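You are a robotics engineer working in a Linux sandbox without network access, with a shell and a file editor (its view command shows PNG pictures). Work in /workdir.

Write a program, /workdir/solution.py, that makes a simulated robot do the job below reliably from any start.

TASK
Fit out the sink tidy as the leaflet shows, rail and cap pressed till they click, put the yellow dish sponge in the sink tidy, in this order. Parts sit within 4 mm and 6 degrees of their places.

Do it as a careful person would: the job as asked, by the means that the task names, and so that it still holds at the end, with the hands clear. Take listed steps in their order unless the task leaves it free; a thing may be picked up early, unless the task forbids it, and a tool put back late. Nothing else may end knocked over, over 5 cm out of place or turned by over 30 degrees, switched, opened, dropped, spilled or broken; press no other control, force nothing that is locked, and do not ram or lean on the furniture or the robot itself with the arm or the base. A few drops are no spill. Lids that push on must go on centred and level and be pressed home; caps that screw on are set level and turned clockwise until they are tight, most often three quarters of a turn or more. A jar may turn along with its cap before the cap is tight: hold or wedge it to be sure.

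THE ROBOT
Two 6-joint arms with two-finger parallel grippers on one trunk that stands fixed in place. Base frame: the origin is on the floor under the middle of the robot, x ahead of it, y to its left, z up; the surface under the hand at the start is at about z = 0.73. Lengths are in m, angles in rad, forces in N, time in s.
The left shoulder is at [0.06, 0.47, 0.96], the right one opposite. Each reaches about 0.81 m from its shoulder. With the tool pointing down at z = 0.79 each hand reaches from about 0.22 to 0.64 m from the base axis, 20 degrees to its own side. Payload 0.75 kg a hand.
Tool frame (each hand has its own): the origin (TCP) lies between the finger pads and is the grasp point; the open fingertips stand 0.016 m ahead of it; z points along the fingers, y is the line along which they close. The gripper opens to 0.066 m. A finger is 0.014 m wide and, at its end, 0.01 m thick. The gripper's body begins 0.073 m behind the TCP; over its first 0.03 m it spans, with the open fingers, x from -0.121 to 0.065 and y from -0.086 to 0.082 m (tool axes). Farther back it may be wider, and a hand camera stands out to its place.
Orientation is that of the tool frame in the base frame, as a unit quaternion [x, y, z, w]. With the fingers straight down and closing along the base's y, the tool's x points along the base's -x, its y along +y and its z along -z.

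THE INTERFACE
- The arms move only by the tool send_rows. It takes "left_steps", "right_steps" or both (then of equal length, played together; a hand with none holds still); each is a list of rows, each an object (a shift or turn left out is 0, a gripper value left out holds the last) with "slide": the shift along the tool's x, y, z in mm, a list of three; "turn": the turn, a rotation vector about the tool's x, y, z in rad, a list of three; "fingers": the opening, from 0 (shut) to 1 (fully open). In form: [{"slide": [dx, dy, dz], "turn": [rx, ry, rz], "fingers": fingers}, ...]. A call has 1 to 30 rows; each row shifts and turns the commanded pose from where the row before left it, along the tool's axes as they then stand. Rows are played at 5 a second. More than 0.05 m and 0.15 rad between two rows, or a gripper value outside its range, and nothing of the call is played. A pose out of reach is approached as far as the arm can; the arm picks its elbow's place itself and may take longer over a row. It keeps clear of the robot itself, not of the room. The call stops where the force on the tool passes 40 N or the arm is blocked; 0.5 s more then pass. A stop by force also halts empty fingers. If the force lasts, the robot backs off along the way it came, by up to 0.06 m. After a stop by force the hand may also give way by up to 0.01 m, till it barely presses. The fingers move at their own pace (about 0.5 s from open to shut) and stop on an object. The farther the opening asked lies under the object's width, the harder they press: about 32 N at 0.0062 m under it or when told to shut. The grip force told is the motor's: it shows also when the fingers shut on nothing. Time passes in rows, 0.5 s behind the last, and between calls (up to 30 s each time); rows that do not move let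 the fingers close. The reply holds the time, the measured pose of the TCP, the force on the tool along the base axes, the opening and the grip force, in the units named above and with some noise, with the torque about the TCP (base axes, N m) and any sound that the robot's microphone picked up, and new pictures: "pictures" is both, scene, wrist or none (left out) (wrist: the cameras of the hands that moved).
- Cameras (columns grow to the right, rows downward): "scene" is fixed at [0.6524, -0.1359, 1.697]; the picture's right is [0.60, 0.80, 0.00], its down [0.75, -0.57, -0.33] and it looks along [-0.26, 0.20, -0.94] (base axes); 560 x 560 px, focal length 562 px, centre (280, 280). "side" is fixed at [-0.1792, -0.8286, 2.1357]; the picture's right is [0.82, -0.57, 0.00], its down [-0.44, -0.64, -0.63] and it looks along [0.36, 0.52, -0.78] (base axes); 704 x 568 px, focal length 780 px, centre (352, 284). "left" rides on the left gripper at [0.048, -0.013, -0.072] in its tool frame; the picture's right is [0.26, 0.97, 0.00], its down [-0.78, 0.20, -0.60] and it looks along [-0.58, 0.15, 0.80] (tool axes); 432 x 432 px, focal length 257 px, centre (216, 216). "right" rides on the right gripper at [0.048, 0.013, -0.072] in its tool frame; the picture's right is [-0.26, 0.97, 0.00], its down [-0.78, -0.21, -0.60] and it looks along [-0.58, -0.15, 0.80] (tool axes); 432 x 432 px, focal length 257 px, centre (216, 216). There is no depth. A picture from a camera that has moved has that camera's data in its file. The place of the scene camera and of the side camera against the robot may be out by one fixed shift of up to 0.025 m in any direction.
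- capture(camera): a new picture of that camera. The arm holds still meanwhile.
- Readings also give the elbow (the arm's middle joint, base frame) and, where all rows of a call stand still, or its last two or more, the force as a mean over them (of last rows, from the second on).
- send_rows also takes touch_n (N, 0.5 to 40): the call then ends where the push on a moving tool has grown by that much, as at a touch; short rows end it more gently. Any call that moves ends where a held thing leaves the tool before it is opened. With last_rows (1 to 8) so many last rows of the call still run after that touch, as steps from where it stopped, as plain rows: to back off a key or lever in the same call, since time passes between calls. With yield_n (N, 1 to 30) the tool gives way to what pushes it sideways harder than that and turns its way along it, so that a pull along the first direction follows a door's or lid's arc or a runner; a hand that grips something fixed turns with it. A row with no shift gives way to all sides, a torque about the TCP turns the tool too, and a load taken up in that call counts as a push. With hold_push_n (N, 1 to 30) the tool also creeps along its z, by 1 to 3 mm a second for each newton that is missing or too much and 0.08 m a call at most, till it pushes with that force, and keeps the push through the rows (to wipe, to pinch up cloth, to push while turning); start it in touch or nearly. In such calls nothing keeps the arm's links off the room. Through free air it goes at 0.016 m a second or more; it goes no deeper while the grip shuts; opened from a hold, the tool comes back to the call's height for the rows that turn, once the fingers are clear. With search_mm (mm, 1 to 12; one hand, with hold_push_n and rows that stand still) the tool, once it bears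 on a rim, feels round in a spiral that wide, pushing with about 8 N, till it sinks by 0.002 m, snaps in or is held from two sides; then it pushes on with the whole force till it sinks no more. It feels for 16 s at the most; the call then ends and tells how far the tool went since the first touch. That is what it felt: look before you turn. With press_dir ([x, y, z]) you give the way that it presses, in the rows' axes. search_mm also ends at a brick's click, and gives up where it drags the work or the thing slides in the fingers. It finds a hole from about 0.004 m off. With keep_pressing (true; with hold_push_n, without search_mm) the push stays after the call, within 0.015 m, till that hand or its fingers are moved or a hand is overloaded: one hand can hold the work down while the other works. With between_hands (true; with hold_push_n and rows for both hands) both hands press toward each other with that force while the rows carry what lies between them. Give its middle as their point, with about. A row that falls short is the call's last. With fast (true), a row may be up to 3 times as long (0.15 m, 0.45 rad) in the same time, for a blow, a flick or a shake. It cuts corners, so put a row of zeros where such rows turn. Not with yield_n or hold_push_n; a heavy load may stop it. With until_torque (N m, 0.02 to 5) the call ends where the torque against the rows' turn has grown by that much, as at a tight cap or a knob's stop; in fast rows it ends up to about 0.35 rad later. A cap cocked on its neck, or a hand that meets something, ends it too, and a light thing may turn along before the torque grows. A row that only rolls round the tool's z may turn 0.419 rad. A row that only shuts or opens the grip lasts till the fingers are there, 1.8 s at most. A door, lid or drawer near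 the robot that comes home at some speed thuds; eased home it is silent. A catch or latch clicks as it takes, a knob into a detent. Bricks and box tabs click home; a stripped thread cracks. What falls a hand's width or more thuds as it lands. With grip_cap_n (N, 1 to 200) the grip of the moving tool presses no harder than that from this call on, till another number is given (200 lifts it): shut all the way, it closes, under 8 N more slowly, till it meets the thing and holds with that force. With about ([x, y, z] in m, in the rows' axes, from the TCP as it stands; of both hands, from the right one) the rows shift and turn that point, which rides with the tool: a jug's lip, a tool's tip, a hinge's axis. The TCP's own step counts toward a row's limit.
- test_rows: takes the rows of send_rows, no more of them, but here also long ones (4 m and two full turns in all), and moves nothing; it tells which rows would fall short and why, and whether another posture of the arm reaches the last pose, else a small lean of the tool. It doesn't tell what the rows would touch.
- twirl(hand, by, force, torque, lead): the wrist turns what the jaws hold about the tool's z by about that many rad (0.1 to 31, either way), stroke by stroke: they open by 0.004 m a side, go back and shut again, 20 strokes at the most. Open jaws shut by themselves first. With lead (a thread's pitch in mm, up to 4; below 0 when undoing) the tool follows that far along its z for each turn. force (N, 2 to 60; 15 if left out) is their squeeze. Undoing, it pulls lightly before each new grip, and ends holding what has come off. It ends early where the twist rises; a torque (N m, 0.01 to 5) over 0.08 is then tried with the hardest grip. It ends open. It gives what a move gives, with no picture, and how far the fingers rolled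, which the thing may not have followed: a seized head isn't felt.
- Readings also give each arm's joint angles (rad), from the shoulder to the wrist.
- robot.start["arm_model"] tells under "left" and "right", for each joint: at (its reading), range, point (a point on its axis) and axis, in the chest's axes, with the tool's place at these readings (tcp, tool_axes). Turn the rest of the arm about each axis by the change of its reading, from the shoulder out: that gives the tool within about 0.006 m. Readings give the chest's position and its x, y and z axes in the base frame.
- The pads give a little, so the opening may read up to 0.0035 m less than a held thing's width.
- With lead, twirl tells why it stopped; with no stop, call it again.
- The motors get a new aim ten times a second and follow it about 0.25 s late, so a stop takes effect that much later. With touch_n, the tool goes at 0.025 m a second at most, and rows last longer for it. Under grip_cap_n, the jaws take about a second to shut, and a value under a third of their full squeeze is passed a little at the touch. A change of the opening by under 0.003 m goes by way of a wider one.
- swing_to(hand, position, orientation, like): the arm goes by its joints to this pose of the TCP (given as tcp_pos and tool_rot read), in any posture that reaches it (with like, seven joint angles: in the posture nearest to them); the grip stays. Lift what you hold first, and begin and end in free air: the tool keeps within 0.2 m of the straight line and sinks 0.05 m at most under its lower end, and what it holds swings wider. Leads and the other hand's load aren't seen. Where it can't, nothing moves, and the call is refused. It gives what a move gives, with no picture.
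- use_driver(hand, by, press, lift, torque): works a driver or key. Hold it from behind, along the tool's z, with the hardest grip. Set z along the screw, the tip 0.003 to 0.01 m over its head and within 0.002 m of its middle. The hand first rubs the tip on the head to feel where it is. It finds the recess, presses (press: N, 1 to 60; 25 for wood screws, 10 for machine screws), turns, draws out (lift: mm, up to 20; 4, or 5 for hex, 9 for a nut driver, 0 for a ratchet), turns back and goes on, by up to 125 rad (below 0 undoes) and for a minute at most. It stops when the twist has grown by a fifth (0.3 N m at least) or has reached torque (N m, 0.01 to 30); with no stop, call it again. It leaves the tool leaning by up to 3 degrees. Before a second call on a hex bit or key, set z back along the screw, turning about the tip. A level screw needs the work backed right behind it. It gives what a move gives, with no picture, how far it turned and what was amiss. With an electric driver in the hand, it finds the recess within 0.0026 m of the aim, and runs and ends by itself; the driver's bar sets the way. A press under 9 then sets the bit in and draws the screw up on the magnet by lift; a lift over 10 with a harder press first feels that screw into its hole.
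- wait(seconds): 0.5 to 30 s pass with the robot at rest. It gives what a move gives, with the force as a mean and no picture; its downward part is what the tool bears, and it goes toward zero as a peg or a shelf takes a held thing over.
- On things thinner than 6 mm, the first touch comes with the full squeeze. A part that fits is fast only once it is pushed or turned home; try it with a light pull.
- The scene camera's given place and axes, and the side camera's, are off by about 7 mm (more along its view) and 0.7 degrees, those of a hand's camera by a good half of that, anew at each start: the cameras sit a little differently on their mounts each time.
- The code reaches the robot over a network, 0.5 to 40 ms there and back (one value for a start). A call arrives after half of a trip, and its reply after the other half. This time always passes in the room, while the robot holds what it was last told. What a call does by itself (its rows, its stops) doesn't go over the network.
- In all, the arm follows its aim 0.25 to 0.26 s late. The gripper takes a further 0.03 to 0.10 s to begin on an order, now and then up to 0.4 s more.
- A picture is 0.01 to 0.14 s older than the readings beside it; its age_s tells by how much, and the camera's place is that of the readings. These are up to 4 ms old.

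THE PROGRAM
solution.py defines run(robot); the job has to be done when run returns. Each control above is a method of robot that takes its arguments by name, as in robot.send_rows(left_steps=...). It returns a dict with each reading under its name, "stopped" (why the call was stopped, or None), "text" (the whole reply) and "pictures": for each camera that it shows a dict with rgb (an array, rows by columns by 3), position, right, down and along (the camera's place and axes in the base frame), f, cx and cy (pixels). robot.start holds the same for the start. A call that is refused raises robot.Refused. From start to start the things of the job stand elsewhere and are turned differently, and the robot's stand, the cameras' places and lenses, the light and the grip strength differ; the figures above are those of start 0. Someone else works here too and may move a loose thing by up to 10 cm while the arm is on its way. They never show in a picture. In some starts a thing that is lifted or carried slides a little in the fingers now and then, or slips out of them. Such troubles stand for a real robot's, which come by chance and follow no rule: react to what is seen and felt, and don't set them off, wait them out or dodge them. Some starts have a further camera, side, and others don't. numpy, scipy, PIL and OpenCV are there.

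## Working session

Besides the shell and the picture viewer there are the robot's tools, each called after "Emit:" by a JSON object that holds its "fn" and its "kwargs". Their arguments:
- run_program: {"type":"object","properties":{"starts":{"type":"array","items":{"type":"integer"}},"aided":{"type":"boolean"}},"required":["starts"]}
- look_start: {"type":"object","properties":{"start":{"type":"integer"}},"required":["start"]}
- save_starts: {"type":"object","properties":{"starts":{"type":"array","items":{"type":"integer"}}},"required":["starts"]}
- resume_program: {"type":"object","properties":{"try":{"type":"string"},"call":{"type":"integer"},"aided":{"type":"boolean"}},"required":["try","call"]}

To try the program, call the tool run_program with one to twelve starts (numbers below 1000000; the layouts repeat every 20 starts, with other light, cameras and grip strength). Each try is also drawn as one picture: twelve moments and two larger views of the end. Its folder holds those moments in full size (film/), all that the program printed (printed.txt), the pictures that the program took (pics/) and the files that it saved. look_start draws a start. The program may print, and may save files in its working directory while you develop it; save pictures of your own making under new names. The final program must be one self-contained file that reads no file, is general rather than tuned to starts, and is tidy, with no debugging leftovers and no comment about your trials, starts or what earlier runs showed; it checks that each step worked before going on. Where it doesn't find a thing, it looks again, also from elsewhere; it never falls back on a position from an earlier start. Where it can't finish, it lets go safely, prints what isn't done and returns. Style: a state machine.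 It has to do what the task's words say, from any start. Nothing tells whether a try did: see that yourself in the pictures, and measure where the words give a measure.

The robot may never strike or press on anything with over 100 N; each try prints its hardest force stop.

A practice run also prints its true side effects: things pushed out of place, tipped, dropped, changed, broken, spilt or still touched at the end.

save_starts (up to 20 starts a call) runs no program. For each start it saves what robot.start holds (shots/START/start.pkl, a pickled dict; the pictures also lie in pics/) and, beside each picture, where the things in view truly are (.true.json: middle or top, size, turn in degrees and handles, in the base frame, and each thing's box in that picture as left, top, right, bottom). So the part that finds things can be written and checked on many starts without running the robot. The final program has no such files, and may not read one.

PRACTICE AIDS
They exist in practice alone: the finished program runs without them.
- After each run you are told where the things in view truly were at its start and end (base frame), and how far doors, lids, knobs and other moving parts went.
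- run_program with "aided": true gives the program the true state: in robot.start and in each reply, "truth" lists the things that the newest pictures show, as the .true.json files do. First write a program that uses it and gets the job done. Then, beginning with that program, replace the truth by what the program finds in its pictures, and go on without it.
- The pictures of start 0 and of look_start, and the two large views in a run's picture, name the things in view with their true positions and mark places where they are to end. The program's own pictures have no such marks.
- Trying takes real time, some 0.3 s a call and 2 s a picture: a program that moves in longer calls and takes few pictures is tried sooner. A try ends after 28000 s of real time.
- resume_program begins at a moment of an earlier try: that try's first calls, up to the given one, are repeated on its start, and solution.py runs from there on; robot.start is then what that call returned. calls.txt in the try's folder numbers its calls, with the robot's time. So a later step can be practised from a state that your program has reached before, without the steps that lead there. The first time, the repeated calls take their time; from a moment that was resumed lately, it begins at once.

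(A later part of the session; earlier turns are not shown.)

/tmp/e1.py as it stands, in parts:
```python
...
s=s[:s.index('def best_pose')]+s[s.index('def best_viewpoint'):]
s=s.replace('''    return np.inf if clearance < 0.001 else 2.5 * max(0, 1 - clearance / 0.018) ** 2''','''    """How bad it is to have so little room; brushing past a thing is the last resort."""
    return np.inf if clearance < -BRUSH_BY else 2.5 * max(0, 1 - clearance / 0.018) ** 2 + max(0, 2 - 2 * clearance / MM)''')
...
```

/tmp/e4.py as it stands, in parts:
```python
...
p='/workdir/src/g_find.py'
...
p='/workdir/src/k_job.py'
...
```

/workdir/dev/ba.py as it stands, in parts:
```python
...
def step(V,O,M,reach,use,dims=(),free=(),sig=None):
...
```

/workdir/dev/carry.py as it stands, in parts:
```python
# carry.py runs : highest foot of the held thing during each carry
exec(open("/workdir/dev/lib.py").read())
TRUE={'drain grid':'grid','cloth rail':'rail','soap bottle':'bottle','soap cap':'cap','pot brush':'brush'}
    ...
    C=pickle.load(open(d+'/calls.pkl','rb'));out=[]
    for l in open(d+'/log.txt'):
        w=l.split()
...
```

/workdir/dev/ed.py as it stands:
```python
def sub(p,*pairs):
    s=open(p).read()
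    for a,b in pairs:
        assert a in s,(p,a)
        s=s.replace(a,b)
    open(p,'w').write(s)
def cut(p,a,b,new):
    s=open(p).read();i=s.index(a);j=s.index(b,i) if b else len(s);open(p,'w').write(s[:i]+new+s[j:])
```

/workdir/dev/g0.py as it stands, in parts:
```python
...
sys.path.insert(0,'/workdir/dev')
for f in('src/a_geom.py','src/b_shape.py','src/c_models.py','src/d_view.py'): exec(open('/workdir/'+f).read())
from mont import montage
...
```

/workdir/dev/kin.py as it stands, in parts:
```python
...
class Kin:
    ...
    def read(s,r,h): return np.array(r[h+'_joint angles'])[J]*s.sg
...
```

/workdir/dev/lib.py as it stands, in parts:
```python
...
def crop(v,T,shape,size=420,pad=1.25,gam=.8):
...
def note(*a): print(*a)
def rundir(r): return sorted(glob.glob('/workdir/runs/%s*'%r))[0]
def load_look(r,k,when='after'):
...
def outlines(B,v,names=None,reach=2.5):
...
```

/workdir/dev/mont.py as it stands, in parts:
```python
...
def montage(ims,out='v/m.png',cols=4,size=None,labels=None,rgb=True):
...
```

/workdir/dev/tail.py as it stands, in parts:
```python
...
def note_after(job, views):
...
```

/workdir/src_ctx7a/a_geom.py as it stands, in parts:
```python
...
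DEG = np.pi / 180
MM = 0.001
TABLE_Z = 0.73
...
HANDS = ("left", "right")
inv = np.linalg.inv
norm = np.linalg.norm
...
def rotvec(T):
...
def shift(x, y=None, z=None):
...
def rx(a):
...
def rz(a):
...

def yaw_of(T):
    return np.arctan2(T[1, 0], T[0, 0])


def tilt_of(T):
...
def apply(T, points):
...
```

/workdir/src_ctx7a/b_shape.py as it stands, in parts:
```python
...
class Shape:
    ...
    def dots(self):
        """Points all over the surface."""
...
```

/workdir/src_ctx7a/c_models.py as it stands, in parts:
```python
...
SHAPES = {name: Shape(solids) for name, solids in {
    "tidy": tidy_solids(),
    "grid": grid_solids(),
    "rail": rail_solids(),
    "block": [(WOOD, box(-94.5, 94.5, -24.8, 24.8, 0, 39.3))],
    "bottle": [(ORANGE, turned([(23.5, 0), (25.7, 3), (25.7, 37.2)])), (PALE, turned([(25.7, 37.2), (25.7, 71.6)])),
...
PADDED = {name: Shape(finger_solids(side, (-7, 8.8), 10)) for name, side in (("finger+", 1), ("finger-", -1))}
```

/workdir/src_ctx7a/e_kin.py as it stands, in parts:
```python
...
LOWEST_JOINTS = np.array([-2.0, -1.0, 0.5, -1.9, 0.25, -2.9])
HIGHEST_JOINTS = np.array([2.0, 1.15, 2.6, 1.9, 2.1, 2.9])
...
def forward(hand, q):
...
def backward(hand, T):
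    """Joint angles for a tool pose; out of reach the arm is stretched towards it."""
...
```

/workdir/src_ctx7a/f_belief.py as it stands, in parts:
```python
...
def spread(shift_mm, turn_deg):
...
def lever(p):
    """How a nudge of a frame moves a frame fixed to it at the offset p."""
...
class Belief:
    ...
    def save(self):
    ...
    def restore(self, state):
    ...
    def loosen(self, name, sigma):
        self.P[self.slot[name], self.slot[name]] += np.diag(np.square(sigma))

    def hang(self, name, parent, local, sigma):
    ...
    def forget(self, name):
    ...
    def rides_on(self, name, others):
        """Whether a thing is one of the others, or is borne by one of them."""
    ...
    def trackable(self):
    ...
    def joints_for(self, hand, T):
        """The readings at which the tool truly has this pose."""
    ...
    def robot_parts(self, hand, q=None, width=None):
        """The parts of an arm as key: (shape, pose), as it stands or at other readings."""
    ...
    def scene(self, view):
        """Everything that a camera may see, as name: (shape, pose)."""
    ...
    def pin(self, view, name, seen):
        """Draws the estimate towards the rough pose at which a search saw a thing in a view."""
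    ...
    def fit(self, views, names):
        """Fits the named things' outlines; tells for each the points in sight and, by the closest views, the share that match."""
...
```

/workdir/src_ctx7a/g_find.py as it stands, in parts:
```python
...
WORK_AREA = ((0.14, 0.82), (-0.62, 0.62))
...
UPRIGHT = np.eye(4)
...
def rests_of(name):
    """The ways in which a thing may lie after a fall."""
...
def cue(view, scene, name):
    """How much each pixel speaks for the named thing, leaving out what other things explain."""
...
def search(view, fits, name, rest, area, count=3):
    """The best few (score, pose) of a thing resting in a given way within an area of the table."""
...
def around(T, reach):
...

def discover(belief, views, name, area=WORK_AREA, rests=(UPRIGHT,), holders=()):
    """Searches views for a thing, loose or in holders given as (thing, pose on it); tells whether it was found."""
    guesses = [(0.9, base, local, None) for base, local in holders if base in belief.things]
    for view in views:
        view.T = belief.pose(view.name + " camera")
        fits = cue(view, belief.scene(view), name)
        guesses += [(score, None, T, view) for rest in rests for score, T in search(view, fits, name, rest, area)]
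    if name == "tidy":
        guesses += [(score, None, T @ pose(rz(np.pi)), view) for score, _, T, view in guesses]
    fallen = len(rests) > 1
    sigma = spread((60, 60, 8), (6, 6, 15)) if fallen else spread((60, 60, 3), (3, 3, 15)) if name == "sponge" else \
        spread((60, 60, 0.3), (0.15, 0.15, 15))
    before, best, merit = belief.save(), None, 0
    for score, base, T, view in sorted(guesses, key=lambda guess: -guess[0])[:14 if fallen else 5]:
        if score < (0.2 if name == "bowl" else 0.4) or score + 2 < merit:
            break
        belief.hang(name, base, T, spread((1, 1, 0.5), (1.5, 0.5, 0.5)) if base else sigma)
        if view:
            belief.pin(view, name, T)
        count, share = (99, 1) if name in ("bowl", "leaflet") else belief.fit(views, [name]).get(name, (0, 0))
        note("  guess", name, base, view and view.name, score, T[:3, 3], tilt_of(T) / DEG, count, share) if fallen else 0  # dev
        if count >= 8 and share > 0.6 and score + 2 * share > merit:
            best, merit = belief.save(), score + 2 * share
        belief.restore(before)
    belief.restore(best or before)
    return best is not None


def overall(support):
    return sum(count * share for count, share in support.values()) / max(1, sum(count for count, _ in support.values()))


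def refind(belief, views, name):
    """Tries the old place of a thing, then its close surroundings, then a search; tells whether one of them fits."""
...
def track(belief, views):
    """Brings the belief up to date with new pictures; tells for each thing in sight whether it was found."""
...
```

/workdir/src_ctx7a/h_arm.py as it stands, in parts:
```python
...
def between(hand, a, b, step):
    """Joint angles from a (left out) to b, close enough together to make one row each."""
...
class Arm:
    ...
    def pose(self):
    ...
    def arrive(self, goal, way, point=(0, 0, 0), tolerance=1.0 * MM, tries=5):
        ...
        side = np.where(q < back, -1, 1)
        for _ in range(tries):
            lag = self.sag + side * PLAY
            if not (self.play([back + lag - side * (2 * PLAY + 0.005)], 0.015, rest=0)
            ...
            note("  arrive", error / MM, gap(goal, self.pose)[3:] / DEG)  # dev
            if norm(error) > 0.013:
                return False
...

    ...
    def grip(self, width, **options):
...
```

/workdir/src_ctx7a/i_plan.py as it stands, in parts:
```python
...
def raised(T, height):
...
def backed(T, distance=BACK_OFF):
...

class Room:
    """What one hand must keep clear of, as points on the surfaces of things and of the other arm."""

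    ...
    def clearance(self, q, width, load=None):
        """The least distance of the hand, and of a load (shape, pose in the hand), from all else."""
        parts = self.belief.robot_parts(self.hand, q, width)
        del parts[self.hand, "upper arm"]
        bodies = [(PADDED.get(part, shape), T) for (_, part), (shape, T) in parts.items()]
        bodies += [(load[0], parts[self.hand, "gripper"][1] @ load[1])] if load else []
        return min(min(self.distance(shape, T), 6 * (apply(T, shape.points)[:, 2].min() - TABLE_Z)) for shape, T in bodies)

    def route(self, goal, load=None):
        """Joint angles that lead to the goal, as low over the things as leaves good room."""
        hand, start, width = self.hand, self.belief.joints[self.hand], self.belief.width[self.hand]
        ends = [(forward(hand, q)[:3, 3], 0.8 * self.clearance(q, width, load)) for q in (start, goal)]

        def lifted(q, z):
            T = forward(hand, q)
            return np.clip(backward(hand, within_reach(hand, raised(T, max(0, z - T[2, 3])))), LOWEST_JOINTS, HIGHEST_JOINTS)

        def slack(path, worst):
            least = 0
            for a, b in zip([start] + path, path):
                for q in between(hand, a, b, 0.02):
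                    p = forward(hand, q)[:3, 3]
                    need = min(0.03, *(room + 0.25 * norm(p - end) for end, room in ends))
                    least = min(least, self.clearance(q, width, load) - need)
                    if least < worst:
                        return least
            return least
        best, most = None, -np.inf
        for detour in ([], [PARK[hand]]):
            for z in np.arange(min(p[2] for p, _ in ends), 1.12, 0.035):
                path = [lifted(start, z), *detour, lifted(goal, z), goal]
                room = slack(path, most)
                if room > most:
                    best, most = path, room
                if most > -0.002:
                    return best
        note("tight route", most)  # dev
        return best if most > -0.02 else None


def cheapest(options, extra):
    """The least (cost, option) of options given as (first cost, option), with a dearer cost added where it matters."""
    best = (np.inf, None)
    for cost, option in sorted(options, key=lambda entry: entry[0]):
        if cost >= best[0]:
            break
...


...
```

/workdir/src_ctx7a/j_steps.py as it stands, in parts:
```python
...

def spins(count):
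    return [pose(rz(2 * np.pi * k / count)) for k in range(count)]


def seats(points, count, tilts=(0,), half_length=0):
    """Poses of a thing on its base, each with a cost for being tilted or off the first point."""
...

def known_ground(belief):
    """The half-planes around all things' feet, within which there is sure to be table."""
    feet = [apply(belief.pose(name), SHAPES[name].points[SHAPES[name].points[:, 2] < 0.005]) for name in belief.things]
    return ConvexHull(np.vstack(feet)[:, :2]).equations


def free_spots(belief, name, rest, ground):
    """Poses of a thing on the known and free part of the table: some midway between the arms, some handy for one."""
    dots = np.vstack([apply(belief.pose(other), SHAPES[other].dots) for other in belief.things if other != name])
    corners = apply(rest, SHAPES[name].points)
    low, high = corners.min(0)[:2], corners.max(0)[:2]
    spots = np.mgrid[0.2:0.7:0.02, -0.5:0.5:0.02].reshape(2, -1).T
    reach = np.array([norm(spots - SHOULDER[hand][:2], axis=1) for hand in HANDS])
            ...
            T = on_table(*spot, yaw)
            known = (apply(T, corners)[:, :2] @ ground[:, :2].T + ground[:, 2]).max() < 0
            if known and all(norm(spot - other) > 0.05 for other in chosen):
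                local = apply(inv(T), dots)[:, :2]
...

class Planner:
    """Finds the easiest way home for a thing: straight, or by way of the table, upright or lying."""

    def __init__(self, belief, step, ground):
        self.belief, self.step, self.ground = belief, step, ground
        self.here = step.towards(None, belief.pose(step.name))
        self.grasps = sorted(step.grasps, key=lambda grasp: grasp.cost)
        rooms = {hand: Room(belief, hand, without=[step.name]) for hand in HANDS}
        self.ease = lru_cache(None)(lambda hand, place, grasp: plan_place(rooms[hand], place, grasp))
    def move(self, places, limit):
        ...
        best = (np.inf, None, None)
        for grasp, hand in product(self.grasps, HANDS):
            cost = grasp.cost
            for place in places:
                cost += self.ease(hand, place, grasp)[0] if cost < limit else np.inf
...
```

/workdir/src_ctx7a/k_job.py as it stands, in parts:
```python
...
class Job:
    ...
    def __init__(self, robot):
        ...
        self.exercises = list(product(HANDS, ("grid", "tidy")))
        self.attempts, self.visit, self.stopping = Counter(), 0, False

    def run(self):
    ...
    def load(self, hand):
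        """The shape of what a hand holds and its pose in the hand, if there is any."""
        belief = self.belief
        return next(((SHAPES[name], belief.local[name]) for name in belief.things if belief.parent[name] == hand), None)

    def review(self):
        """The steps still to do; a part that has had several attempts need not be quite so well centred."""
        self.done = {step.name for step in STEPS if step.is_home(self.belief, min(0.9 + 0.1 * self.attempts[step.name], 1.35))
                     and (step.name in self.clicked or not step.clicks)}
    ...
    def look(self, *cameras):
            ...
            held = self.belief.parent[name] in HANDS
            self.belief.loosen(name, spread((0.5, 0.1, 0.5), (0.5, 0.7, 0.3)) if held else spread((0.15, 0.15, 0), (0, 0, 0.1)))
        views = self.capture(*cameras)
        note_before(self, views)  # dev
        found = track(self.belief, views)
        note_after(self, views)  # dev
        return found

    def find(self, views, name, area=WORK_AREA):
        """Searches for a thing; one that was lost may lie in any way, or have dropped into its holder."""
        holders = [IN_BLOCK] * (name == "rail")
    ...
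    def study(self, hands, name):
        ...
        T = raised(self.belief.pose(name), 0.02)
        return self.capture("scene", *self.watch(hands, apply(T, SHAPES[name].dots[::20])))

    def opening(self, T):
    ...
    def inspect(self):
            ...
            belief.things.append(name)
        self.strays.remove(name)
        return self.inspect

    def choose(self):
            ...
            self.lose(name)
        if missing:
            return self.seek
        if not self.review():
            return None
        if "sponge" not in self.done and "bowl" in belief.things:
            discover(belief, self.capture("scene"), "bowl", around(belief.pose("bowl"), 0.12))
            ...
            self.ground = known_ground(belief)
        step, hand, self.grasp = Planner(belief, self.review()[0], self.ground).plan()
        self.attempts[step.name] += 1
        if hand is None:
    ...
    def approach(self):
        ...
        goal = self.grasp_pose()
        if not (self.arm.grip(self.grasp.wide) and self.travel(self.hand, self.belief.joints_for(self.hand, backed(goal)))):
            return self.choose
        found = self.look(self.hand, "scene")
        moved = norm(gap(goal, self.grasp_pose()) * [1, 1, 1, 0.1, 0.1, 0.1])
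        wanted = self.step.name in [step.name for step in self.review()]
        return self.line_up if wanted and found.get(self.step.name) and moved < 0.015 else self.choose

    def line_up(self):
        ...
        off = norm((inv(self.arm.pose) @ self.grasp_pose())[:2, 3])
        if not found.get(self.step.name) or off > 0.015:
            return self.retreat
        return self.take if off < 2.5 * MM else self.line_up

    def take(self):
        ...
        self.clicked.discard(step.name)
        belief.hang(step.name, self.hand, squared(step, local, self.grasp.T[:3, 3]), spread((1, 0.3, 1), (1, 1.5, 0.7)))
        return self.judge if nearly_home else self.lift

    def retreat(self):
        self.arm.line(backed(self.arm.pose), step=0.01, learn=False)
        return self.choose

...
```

```bash
cd /workdir && python3 - <<'E'
exec(open('dev/ed.py').read())
cut('src/j_steps.py','def known_ground','def free_spots','')
sub('src/i_plan.py',
('''class Room:
''','''def known_ground(belief):
    """The half-planes around all things' feet, within which there is sure to be table."""
    feet = [apply(belief.pose(name), SHAPES[name].points[SHAPES[name].points[:, 2] < 0.005]) for name in belief.things]
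    return ConvexHull(np.vstack(feet)[:, :2]).equations


def overhang(ground, points):
    return (points[..., :2] @ ground[:, :2].T + ground[:, 2]).max()


class Room:
'''),
('''        parts = self.belief.robot_parts(self.hand, q, width)
        del parts[self.hand, "upper arm"]
        bodies = [(PADDED.get(part, shape), T) for (_, part), (shape, T) in parts.items()]
        bodies += [(load[0], parts[self.hand, "gripper"][1] @ load[1])] if load else []
        return min(min(self.distance(shape, T), 6 * (apply(T, shape.points)[:, 2].min() - TABLE_Z)) for shape, T in bodies)
''','''        parts = self.belief.robot_parts(self.hand, q, width)
        del parts[self.hand, "upper arm"]
        bodies = [(PADDED.get(part, shape), T, 0.002 * (part in PADDED)) for (_, part), (shape, T) in parts.items()]
        bodies += [(load[0], parts[self.hand, "gripper"][1] @ load[1], 0)] if load else []
        return min(min(self.distance(shape, T), 3 * (apply(T, shape.points)[:, 2].min() + graze - TABLE_Z))
                   for shape, T, graze in bodies)
'''),
('''        def lifted(q, z):
            T = forward(hand, q)
            return np.clip(backward(hand, within_reach(hand, raised(T, max(0, z - T[2, 3])))), LOWEST_JOINTS, HIGHEST_JOINTS)
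''','''        turns = [shift(rz(yaw) @ [0.09, 0, 0]) @ forward(hand, q) for q in (goal, start) for yaw in np.arange(8) * 45 * DEG]
        turns = [T for T in turns if load and overhang(known_ground(self.belief), T[:3, 3]) < 0.02]

        def lifted(T, z):
            return np.clip(backward(hand, within_reach(hand, raised(T, max(0, z - T[2, 3])))), LOWEST_JOINTS, HIGHEST_JOINTS)
'''),
('''        for detour in ([], [PARK[hand]]):
            for z in np.arange(min(p[2] for p, _ in ends), 1.12, 0.035):
                path = [lifted(start, z), *detour, lifted(goal, z), goal]
''','''        for detours in ([[]] + [[T] for T in turns], [[forward(hand, PARK[hand])]]):
            for z, detour in product(np.arange(min(p[2] for p, _ in ends), 1.12, 0.035), detours):
                path = [lifted(T, z) for T in (forward(hand, start), *detour, forward(hand, goal))] + [goal]
'''))
sub('src/j_steps.py',('''            known = (apply(T, corners)[:, :2] @ ground[:, :2].T + ground[:, 2]).max() < 0
            if known and all(''','''            if overhang(ground, apply(T, corners)) < 0 and all('''))
sub('src/h_arm.py',('for _ in range(tries):\n            lag','for count in range(1, tries + 1):\n            lag'),('if norm(error) > 0.013:','if norm(error) > 0.028 / count:'))
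E
cat > dev/r1.py <<'E'
# r1.py runs : replan the carries; height gained, time
exec(open("/workdir/dev/lib.py").read())
def note(*a): print('   ',*a)
for r in sys.argv[1:]:
  for d in sorted(glob.glob('/workdir/runs/%s*'%r)):
    k=None;out=[];prev=''
    for l in open(d+'/log.txt'):
        w=l.split()
        if len(w)>2 and w[2].startswith('look#'): k=int(w[2][5:])
        if len(w)>5 and w[2]=='STATE':
            if w[3]=='carry' and prev=='lift':
                B,V,x=load_look(d.split('/')[-1],k);h=w[5];n=w[4];step=[s for s in STEPS if s.name==n][0]
                L=B.local[n];g=replace(step.grasps[0],T=inv(L));t=time.time();room=Room(B,h)
                c,seat=plan_place(room,step,g)
                if seat is None or c>4: out.append(n[:3]+' -');continue
                q=B.joints_for(h,raised(B.pose(step.base)@seat@inv(L),step.depth+HOVER));path=room.route(q,(SHAPES[n],L))
                z=[apply(forward(h,p)@L,SHAPES[n].points)[:,2].min() for a,b in zip([B.joints[h]]+path,path) for p in between(h,a,b,.02)]
                out.append('%s %.0f/%d %.0fs'%(n[:3],(max(z)-TABLE_Z)/MM,len(path),time.time()-t))
            prev=w[3]
    print(d.split('/')[-1],' | '.join(out),flush=True)
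E
./py dev/r1.py 022
```

```text
    tight route -0.0071617210051320365
    tight route -0.012530212381796874
022_start10 gri 65/3 1s | rai 88/3 1s | bot 87/3 1s | cap 154/3 4s | bru 250/4 12s | spo 121/4 26s
    tight route -0.002934732278469361
022_start14 gri 83/4 3s | rai 120/3 2s | bot - | bot 76/4 2s | cap 166/3 7s | bru - | bru 248/4 22s | spo 193/3 40s
022_start17 gri 88/3 2s | rai 89/3 2s | bot 89/3 3s | cap 161/3 8s | bru -
022_start19 gri 81/3 2s | rai 123/3 4s | bot 116/4 3s | cap 156/3 8s | bru -
    tight route -0.010564328255999188
    tight route -0.008340420734806106
022_start22 gri 69/3 2s | rai 88/3 2s | bot 61/4 2s | cap 166/3 6s | bru 151/3 19s | spo 116/4 33s
    tight route -0.007027660870322951
    tight route -0.00772255772655471
022_start25 gri 89/3 1s | rai 89/3 1s | bot 84/3 1s | cap 159/3 4s | bru 273/3 15s | spo 123/4 35s
    tight route -0.009769080926034363
    tight route -0.0030401395481567013
022_start29 gri 87/3 1s | rai 87/3 2s | bot 89/3 2s | cap 163/3 5s | bru 251/4 16s | spo 263/3 19s
    tight route -0.0025640843540892175
    tight route -0.006870195414032377
    tight route -0.012992407556362256
022_start30 gri 66/3 5s | rai 88/3 1s | bot 87/3 1s | cap 152/3 6s | bru 251/4 17s | spo 121/4 22s
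    tight route -0.007562642850031252
    tight route -0.004800116870982956
022_start31 gri 88/3 1s | rai 86/4 3s | bot 103/4 6s | cap 160/3 7s | bru 254/4 17s | spo 265/3 25s
    tight route -0.007945979685623536
    tight route -0.013345666167127113
022_start32 gri 69/3 1s | rai 81/3 1s | bot 89/3 1s | cap 161/3 3s | bru 121/4 16s | spo 155/3 24s
    tight route -0.006468985245150365
    tight route -0.005836437545131121
022_start33 gri 80/3 1s | rai 81/3 1s | bot 88/3 2s | cap 266/3 5s | bru 84/4 14s | spo 287/4 31s
022_start34 gri 82/4 2s | rai 121/3 2s
```

```bash
cd /workdir && python3 - <<'E'
exec(open('dev/ed.py').read())
cut('src/i_plan.py','    def route(self','def cheapest','''    def route(self, goal, load=None):
        """Joint angles that lead to the goal, as low over the things as leaves good room; None if there are none."""
        hand, start, width = self.hand, self.belief.joints[self.hand], self.belief.width[self.hand]
        first, last, ground = forward(hand, start), forward(hand, goal), known_ground(self.belief)
        ends = [(forward(hand, q)[:3, 3], 0.8 * self.clearance(q, width, load)) for q in (start, goal)]
        bends = [shift(rz(yaw) @ [0.09, 0, 0]) @ T for T in (first, last) for yaw in np.arange(8) * 45 * DEG]
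        detours = [(0, []), (6, [forward(hand, PARK[hand])])]
        detours += [(0.6, [T]) for T in bends if load and overhang(ground, T[:3, 3]) < 0.02]

        def lifted(T, z):
            q = backward(hand, within_reach(hand, raised(T, max(0, z - T[2, 3]))))
            return tuple(np.clip(q, LOWEST_JOINTS, HIGHEST_JOINTS))

        @lru_cache(None)
        def lack(a, b):
            """By how much the hand falls short of good room between two postures."""
            worst = 0
            for q in between(hand, np.array(a), np.array(b), 0.02):
                need = min(0.03, *(room + 0.2 * norm(forward(hand, q)[:3, 3] - end) for end, room in ends))
                worst = max(worst, need - self.clearance(q, width, load))
                if worst > 0.02:
                    return np.inf
            return worst

        def tightness(path):
            legs, worst = list(zip([tuple(start)] + path, path)), 0
            for leg in legs[-1:] + legs[:-1]:
                worst = max(worst, lack(*leg)) if worst < np.inf else worst
            return worst / 0.002
        options = [(cost + z / 0.05, [lifted(T, z) for T in (first, *detour, last)] + [tuple(goal)])
                   for cost, detour in detours for z in np.arange(min(first[2, 3], last[2, 3]), 1.12, 0.03)]
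        path = cheapest(options, tightness)[1]
        if path and tightness(path) > 1.5: note("tight route", tightness(path) * 2)  # dev
        return path and np.array(path)


''')
sub('dev/r1.py',('[B.joints[h]]+path','[B.joints[h]]+list(path)'))
E
./py dev/r1.py 022
```

```text
    tight route 6.576454250609596
    tight route 10.026122554924466
022_start10 gri 60/3 1s | rai 83/3 1s | bot 82/3 1s | cap 169/3 4s | bru 170/3 8s | spo 111/4 15s
022_start14 gri 76/4 2s | rai 110/3 2s | bot - | bot 101/3 1s | cap 151/3 4s | bru - | bru 72/3 3s | spo 173/3 6s
022_start17 gri 83/3 0s | rai 84/3 0s | bot 84/3 1s | cap 132/4 4s | bru -
022_start19 gri 106/3 2s | rai 114/3 2s | bot 106/4 1s | cap 141/3 3s | bru -
    tight route 7.632055350469104
    tight route 6.674924108369409
022_start22 gri 64/3 0s | rai 83/3 0s | bot 87/3 1s | cap 130/4 3s | bru 166/3 10s | spo 106/4 20s
    tight route 6.104513813065357
    tight route 6.841685096340546
022_start25 gri 84/3 0s | rai 85/3 0s | bot 79/3 2s | cap 132/4 2s | bru 169/3 6s | spo 113/4 17s
    tight route 8.268259277689832
022_start29 gri 82/3 0s | rai 82/3 0s | bot 84/3 0s | cap 131/4 3s | bru 173/3 6s | spo 143/3 5s
    tight route 3.232282268891391
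    tight route 4.123926202020022
    tight route 9.10753589906854
022_start30 gri 61/3 0s | rai 83/3 0s | bot 82/3 1s | cap 127/4 4s | bru 80/4 7s | spo 111/4 14s
    tight route 6.1473874038313765
022_start31 gri 83/3 0s | rai 117/3 3s | bot 119/3 3s | cap 145/3 5s | bru 105/3 7s | spo 205/3 10s
    tight route 5.815800359165138
    tight route 10.645362090365776
022_start32 gri 64/3 1s | rai 76/3 0s | bot 84/3 1s | cap 128/4 3s | bru 50/4 8s | spo 110/4 15s
    tight route 3.5884813956792647
    tight route 7.599506544864049
022_start33 gri 75/3 0s | rai 76/3 0s | bot 82/3 1s | cap 120/4 5s | bru 79/4 4s | spo 142/3 10s
022_start34 gri 76/4 2s | rai 111/3 2s
```

```bash
cd /workdir && python3 - <<'E'
exec(open('dev/ed.py').read())
sub('dev/r1.py',("""                out.append('%s %.0f/%d %.0fs'%(n[:3],(max(z)-TABLE_Z)/MM,len(path),time.time()-t))""",
"""                cl=[room.clearance(p,B.width[h],(SHAPES[n],L))/MM for a,b in zip([B.joints[h]]+list(path),path) for p in between(h,a,b,.02)]
                print(n,' '.join('%.0f'%c for c in cl))
                out.append('%s %.0f/%d %.0fs'%(n[:3],(max(z)-TABLE_Z)/MM,len(path),time.time()-t))"""),("if w[3]=='carry' and prev=='lift':","if w[3]=='carry' and prev=='lift' and w[4] in os.environ.get('ONLY',w[4]):"))
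E
ONLY=brush,sponge ./py dev/r1.py 022_start10 022_start22 022_start25 022_start32 022_start31
```

```text
    tight route 6.576454250609596
brush 50 50 50 50 50 50 50 50 50 50 50 50 42 42 42 42 41 41 28 18 18 12 8 8 9
    tight route 10.026122554924466
sponge 17 18 22 32 30 27 25 24 21 22 21 27 32 35 37 50 50 49 38 30 22 15 14 18 19
022_start10 bru 170/3 9s | spo 111/4 14s
    tight route 7.632055350469104
brush 38 37 46 50 50 50 50 50 50 50 50 50 50 50 50 50 50 50 50 42 42 41 40 40 40 40 40 25 15 14 7 6 8
    tight route 6.674924108369409
sponge 20 22 30 30 29 29 28 28 28 28 28 28 28 28 28 29 29 30 30 31 31 31 32 32 41 46 46 46 47 47 47 37 22 22 22 22 21
022_start22 bru 166/3 11s | spo 106/4 18s
    tight route 6.104513813065357
brush 45 50 50 50 50 50 50 50 50 50 50 50 50 37 37 37 37 37 37 37 27 19 15 9 9 10
    tight route 6.841685096340546
sponge 16 19 33 33 33 33 33 33 32 33 34 34 34 34 34 34 33 32 33 33 33 33 33 33 27 34 40 35 30 27 25 23 23 22 23 22
022_start25 bru 169/3 7s | spo 113/4 18s
    tight route 5.815800359165138
brush 50 50 50 50 50 50 50 50 50 50 50 50 50 50 50 50 50 50 50 48 41 34 28 17 17 14 9 10 10
    tight route 10.645362090365776
sponge 21 24 28 37 33 30 27 24 23 22 23 32 36 26 22 26 34 30 24 18 13 17 20
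022_start32 bru 50/4 8s | spo 110/4 15s
    tight route 6.1473874038313765
brush 50 50 50 43 29 32 35 37 39 40 40 50 50 38 35 31 27 17 8 6 11
sponge 20 23 36 50 50 50 50 50 50 50 50 50 50 50 50 50 50 50 50 50 47 37 48 43 31 27 23 20 23 19
022_start31 bru 105/3 11s | spo 205/3 10s
```

```bash
cd /workdir && python3 - <<'E'
exec(open('dev/ed.py').read())
sub('src/f_belief.py',('''        self.P[self.slot[name], self.slot[name]] += np.diag(np.square(sigma))
''','''        """Makes a frame's pose less certain; a held thing turns about the grip."""
        A = lever(self.local[name][:3, 3] * (name in SHAPES and self.parent[name] in HANDS)) if name in self.local else np.eye(6)
        self.P[self.slot[name], self.slot[name]] += A * np.square(sigma) @ A.T
'''))
E
cat > dev/q8.py <<'E'
# q8.py runs : roll hypotheses for the held rail at helper looks
exec(open("/workdir/dev/lib.py").read())
def note(*a): pass
from multiprocessing import Pool
def one(a):
    d,k=a;B,V,x=load_look(d,k);h=x['hand'];s0=B.save();L=B.local['rail'];out=[]
    for roll in (-15,-10,-5,0,5,10,15):
        B.restore(s0);bar=shift(0,0,.1146)
        B.hang('rail',h,L@bar@pose(rx(roll*DEG))@inv(bar),spread((1,.4,1),(1.5,1,.5)))
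        sup=B.fit(V,['rail'])['rail'];sc=[]
        for v in V:
            o=v.outlines.get('rail')
            if o is not None and v.name!=h:
                m=o.local[:,2]<.095
                sc.append((m.sum(),(o.quality*np.exp(-o.offset**2/1.0))[m].sum()))
        out.append('%5.1f:%s'%(rotvec(inv(L)@B.local['rail'])[0]/DEG,'/'.join('%2.0f'%(100*b/max(a,1)) for a,b in sc)))
    print(d,k,[int(a) for a,b in sc],' '.join(out),flush=True)
jobs=[]
for r in sys.argv[1:]:
  for d in sorted(glob.glob('/workdir/runs/%s*'%r)):
    cur=None;n=0
    for l in open(d+'/log.txt'):
        w=l.split()
        if len(w)>5 and w[2]=='STATE': cur=w[3:5]
        if len(w)>2 and w[2].startswith('look#') and cur==['call_helper','rail'] and n<3: jobs.append((d.split('/')[-1],int(w[2][5:])));n+=1
if __name__=='__main__': Pool(2).map(one,jobs,1)
E
./py dev/q8.py 022 021
```

```text
022_start14 21 [60, 4] -11.8:12/26  -6.6:12/33  -1.7:27/57   0.2:42/51   0.3:41/52   9.2:12/21  10.9: 8/64
022_start10 21 [77, 9]  -9.8:14  -6.0:15  -4.4:23   0.0:72   3.8:37   8.6:25/15  14.0:23/18
022_start17 21 [36] -14.0:20/ 8  -9.7:13  -0.5:54  -0.1:63   0.2:61  10.1:25  16.1:18
022_start19 20 [74, 15] -15.0:10/31  -7.0:10/40  -4.7:20/34   0.3:81/67   0.4:83/70   8.6:13/13  16.6:36/ 6
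022_start22 21 [71, 2] -14.2:14/15  -6.4:21/35  -0.3:66/60  -0.0:68/63   4.9:27/ 9   7.8:20/36  13.4:17/40
022_start25 24 [107, 17] -13.5:12/39  -5.2:10/26  -2.0:25/50  -0.0:61/71   1.9:22/52   9.6:21/24  14.9:27/17
022_start25 26 [110, 16] -13.4:14/82  -8.4:15/23  -4.5:25/64  -0.0:60/70   3.0:21/40   9.6:21/32  15.3:22/28
022_start29 21 [79, 34] -15.0:15/50  -9.2: 9/49  -0.3:75/64  -0.3:75/64   3.4:23/63   8.9:15/31  14.4:14/34
022_start30 20 [99, 0] -10.3: 7/11  -2.1:42/25  -1.9:42/27  -0.1:65/50   3.7:25/52   8.5:18/58  13.5:18/ 0
022_start31 21 [49, 28] -10.3:10/28  -5.0:16/34  -1.0:46/58  -0.7:45/53   2.8:21/56   7.6:10/35  13.5: 7/24
022_start32 21 [91, 3] -13.5:11/12  -4.7:29/30  -0.5:68/100  -0.4:68/100   5.0:27/ 8   8.3:29/77  14.1:25/52
022_start33 21 [69, 16] -11.4:11/28  -6.2:15/25  -1.4:23/48   0.0:59/49   4.8:16/52   6.9:16/49  14.6: 8/32
022_start34 20 [69, 20] -13.9:13/21  -9.8:14/17  -2.9:23/21   1.9:26/23   6.9:50/43   7.9:61/53   8.6:45/58
022_start34 23 [75, 23] -13.8:12/18 -10.2:12/21  -2.1:32/19   0.4:30/23   5.6:34/33   8.5:72/50   8.9:57/53
022_start34 26 [74, 21] -14.5:10/16  -9.4: 9/19  -2.8:29/17   0.3:30/21   8.2:75/41   8.4:76/43   9.6:15/48
021_start10 20 [81, 11]  -9.8:16  -5.6:14  -4.5:16   0.0:65   3.9:45   8.3:29/18  14.6:21/12
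021_start17 20 [42] -14.2:21/ 7  -9.5:12  -0.6:58  -0.3:61   0.0:59   9.4:11  15.7:23
021_start19 20 [79, 16] -14.6:13/34  -8.7:11/15  -4.4:23/31   0.4:83/69   0.5:83/71   9.4:12/15  16.4:38/ 5
021_start20 20 [83, 2] -13.5:12/31  -8.3:19/28  -0.9:40/83  -0.3:68/70   2.9:25/52   9.9:24/22  14.1:20/91
021_start21 20 [48, 15] -14.0:15/ 2  -4.4:33/37  -0.4:69/47  -0.3:71/53  -0.1:55/40   6.2:20/26  14.8:22/21
021_start22 20 [69, 2] -12.8:17/21  -6.6:21/51  -0.5:60/72  -0.2:64/74   3.1:22/ 7   9.4:16/46  14.1:20/32
021_start23 20 [62, 12] -11.3: 7/22  -4.7:18/27  -0.2:59/55  -0.1:60/55   3.6:29/51   8.9:15/44  13.2:17/30
021_start25 20 [66, 11] -13.4:10/20  -7.4:22/95  -4.0:36/38   0.6:32/16   3.5:18/24   8.1:14/27  14.7:13/17
021_start24 20 [84, 11] -12.4:13/ 6  -4.7:16/19  -0.3:61/59  -0.0:68/56   3.3:48/50   8.9:28/20  14.0:17/25
021_start25 26 [80, 18] -14.1:11/53  -7.1:15/30  -2.0:46/37   1.2:29/31   5.0:28/29   9.2:13/21  15.5:13/16
021_start25 23 [81, 17] -13.9:13/30  -7.8:24/58  -3.0:45/57   1.5:32/24   4.6:29/24   7.7:20/22  14.8:12/16
021_start26 20 [56, 4] -11.1:14/16  -4.4:18/23  -0.2:59/52  -0.0:60/59   2.9:23/38   9.0:10/21  15.5:13/45
021_start27 20 [79, 1] -15.0:12/17  -5.2:16/39  -2.3:29/41   0.0:50/62   4.6:23/ 4   8.0:19/51  14.6:11/ 2
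021_start28 20 [44] -15.0:16  -8.7:18  -4.4:31   0.2:49   3.7:25   9.5: 9  12.3:12
```

```bash
cd /workdir && python3 - <<'E'
exec(open('dev/ed.py').read())
cut('src/g_find.py','def discover(','def overall','''def discover(belief, views, name, area=WORK_AREA, rests=(UPRIGHT,), holders=()):
    """Searches views for a thing, loose or in holders given as (thing, pose on it); tells whether it was found."""
    guesses = [(0.9, base, local, None, spread((1, 1, 0.5), (1.5, 0.5, 0.5))) for base, local in holders if base in belief.things]
    fallen = len(rests) > 1
    for view in views:
        view.T = belief.pose(view.name + " camera")
        fits = cue(view, belief.scene(view), name)
        for rest in rests:
            level = rest is UPRIGHT and name != "sponge"
            sigma = spread((60, 60, 0.3), (0.15, 0.15, 15)) if level else spread((60, 60, 3), (4, 4, 15))
            for score, T in search(view, fits, name, rest, area):
                guesses += [(score, None, T @ spin, view, sigma) for spin in spins(2 if name == "tidy" else 1)]
                ray = view.T[:3, 3] - apply(T, SHAPES[name].middle)
                guesses += [(score - 0.06, None, shift(ray * height / ray[2]) @ T, view, spread((60, 60, 8), (10, 10, 15)))
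                            for height in (0.008, 0.024, 0.04) if fallen and len(views) > 1]
    before, best, merit = belief.save(), None, 0
    for score, base, T, view, sigma in sorted(guesses, key=lambda guess: -guess[0])[:40 if fallen else 5]:
        if score < (0.2 if name == "bowl" else 0.4) or score + 2 < merit:
            break
        belief.hang(name, base, T, sigma)
        if view:
            belief.pin(view, name, T)
        count, share = (99, 1) if name in ("bowl", "leaflet") else belief.fit(views, [name]).get(name, (0, 0))
        score = score if not fallen or base else max(guess[0] for guess in guesses if guess[3]) - 0.06 * (sigma[2] > 0.005)
        note("  guess", name, base, view and view.name, score, apply(belief.pose(name), SHAPES[name].middle), tilt_of(belief.pose(name)) / DEG, count, share) if fallen and share > 0.5 else 0  # dev
        if count >= 8 and share > 0.6 and score + 2 * share > merit:
            best, merit = belief.save(), score + 2 * share
        belief.restore(before)
    belief.restore(best or before)
    return best is not None


''')
sub('src/g_find.py',('''        score = score if not fallen or base else max(guess[0] for guess in guesses if guess[3]) - 0.06 * (sigma[2] > 0.005)
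''',''))
sub('src/j_steps.py',('''def spins(count):
    return [pose(rz(2 * np.pi * k / count)) for k in range(count)]


''',''))
sub('src/a_geom.py',('''def yaw_of''','''def spins(count):
    return [pose(rz(2 * np.pi * k / count)) for k in range(count)]


def yaw_of'''))
s=open('src/g_find.py').read().rstrip('\n')+'''


def unroll(belief, views):
    """Tries whether the held rail has swung about its bar, by how exactly other cameras see its legs."""
    before, hand, local = belief.save(), belief.parent["rail"], belief.local["rail"]
    bar, best, merit = shift(0, 0, 0.1146), before, 0
    for roll in np.array([0, 3, -3, 7, -7, 11, -11, 16, -16]) * DEG:
        if roll:
            belief.hang("rail", hand, local @ bar @ pose(rx(roll)) @ inv(bar), spread((1, 0.5, 1), (1.5, 1, 0.5)))
        belief.fit(views, ["rail"])
        outlines = [view.outlines["rail"] for view in views if view.name != hand and "rail" in view.outlines]
        marks = [mark for outline in outlines
                 for mark in (outline.quality * np.exp(-outline.offset ** 2))[outline.local[:, 2] < 0.095]]
        score = sum(marks) / max(len(marks), 30) - 0.1 * bool(roll)
        if score > merit:
            best, merit = belief.save() if roll else before, score
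        belief.restore(before)
        if merit > 0.55:
            break
    belief.restore(best)
    note("  unroll", merit, rotvec(inv(local) @ belief.local["rail"]) / DEG)  # dev


'''
open('src/g_find.py','w').write(s)
sub('src/k_job.py',('''        found = track(self.belief, views)
        note_after(self, views)  # dev
        return found
''','''        found = track(self.belief, views)
        if self.belief.rides_on("rail", HANDS) and set(HANDS) <= set(cameras):
            unroll(self.belief, views)
        note_after(self, views)  # dev
        return found
'''),
('spread((0.5, 0.1, 0.5), (0.5, 0.7, 0.3)) if held','spread((0.5, 0.2, 0.5), (0.25, 0.6, 0.3)) if held'),
('spread((1, 0.3, 1), (1, 1.5, 0.7)))','spread((1, 0.4, 1), (0.6, 1.2, 0.7)))'),
('''            track(self.belief, views)
            note_after(self, views)  # dev
        return self.inspect
''','''            track(self.belief, views)
            note_after(self, views)  # dev
        return self.choose
'''),
('''        belief = self.belief
        name = next((name for name in THINGS if name in self.strays and name in belief.things), None)
        if name is None:
            return self.choose
        T, views = belief.pose(name), self.study(HANDS, name)
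''','''        belief = self.belief
        name = min(self.strays.intersection(belief.things))
        T, views = belief.pose(name), self.study(HANDS, name)
'''),
('''        self.strays.remove(name)
        return self.inspect
''','''        self.strays.remove(name)
        return self.choose
'''),
('''        if missing:
            return self.seek
''','''        if missing:
            return self.seek
        if self.strays.intersection(belief.things):
            return self.inspect
'''),
('''        return self.capture("scene", *self.watch(hands, apply(T, SHAPES[name].dots[::20])))
''','''        shunned = self.sides.pop(name, np.zeros(3))
        views = self.capture("scene", *self.watch(hands, apply(T, SHAPES[name].dots[::20]), shunned))
        self.sides[name] = views[-1].T[:3, 2] * (name in self.strays)
        return views
'''),
('''        self.attempts, self.visit, self.stopping = Counter(), 0, False
''','''        self.attempts, self.setbacks, self.sides = Counter(), Counter(), {}
        self.visit, self.stopping = 0, False
'''),
('''        step, hand, self.grasp = Planner(belief, self.review()[0], self.ground).plan()
''','''        step = self.review()[0]
        step, hand, self.grasp = Planner(belief, step, self.ground, self.setbacks[step.name]).plan()
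'''),
('''        if not (self.arm.grip(self.grasp.wide) and self.travel(self.hand, self.belief.joints_for(self.hand, backed(goal)))):
            return self.choose
        found = self.look(self.hand, "scene")
''','''        if not (self.arm.grip(self.grasp.wide) and self.travel(self.hand, self.belief.joints_for(self.hand, backed(goal)))):
            self.setbacks[self.step.name] += 1
            return self.choose
        found = self.look(self.hand, "scene")
        if not found.get(self.step.name):
            self.strays.add(self.step.name)
'''),
('''        if not found.get(self.step.name) or off > 0.015:
            return self.retreat
''','''        if not found.get(self.step.name):
            self.strays.add(self.step.name)
        if not found.get(self.step.name) or off > 0.015 or self.visit % 5 == 0:
            return self.retreat
'''),
('''    def retreat(self):
''','''    def retreat(self):
        self.setbacks[self.step.name] += 1
'''))
sub('src/j_steps.py',('''    """Finds the easiest way home for a thing: straight, or by way of the table, upright or lying."""

    def __init__(self, belief, step, ground):''','''    """Finds the easiest way home for a thing: straight, or by way of the table, upright or lying.

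    After setbacks the costs are shuffled a little, so that other grasps get their turn.
    """

    def __init__(self, belief, step, ground, setbacks=0):'''),
('''        self.grasps = sorted(step.grasps, key=lambda grasp: grasp.cost)
''','''        whims = np.random.default_rng(setbacks).uniform(0, 2 * np.clip(setbacks - 1, 0, 3), 2 * len(step.grasps))
        self.grasps = sorted(((grasp.cost + whim, grasp, hand) for whim, (grasp, hand) in zip(whims, product(step.grasps, HANDS))),
                             key=lambda entry: entry[0])
'''),
('''        for grasp, hand in product(self.grasps, HANDS):
            cost = grasp.cost
''','''        for cost, grasp, hand in self.grasps:
'''))
E
grep -n "self.visit % 5" -B8 -A4 src/k_job.py | head -40
cat > dev/q9.py <<'E'
# q9.py run look name : replay an inspect
exec(open("/workdir/dev/lib.py").read())
def note(*a): print(*[np.round(x,3) if isinstance(x,(float,np.ndarray)) else x for x in a])
B,V,d=load_look(sys.argv[1],int(sys.argv[2]),'before');name=sys.argv[3];T=B.pose(name);B.forget(name);track(B,V);t=time.time()
holders=[IN_BLOCK]*(name=='rail')+[(s.base,s.seats[0][1]) for s in STEPS if s.name==name]
print(discover(B,V,name,around(T@shift(SHAPES[name].middle),.12),rests_of(name),holders),time.time()-t)
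print(apply(B.pose(name),SHAPES[name].middle)*1e3,tilt_of(B.pose(name))/DEG)
ims=[]
for v in V:
    v.T=B.pose(v.name+' camera');outlines(B,v,B.trackable());ims.append(crop(v,B.pose(name),SHAPES[name],500,1.5))
montage(ims,cols=2)
if len(sys.argv)>4:
    st=[s for s in STEPS if s.name==name][0];print(Planner(B,st,known_ground(B)).plan()[1:])
E
./py dev/q9.py 022_start34 54 rail p
```

```text
247-        """Brings the open fingers in line with the thing."""
248-        goal = backed(self.grasp_pose(), NEAR)
249-        if not (self.opening(self.grasp_pose()) and self.arm.arrive(goal, goal[:3, 2], tolerance=1.5 * MM, tries=3)):
250-            return self.retreat
251-        found = self.look(self.hand, "scene")
252-        off = norm((inv(self.arm.pose) @ self.grasp_pose())[:2, 3])
253-        if not found.get(self.step.name):
254-            self.strays.add(self.step.name)
255:        if not found.get(self.step.name) or off > 0.015 or self.visit % 5 == 0:
256-            return self.retreat
257-        return self.take if off < 2.5 * MM else self.line_up
258-
259-    def take(self):
  support tidy 335/83 block 113/98 sponge 26/100 grid 133/81 bottle 43/95 cap 19/100
  guess rail None scene 0.791 [ 0.38 -0.07  0.78] 112.344 347 0.699
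  guess rail None scene 0.791 [ 0.38 -0.07  0.78] 112.827 338 0.731
True 27.61725950241089
[382.06 -70.11 777.45] 112.82726067908187
direct rail inf None
(None, None)
```

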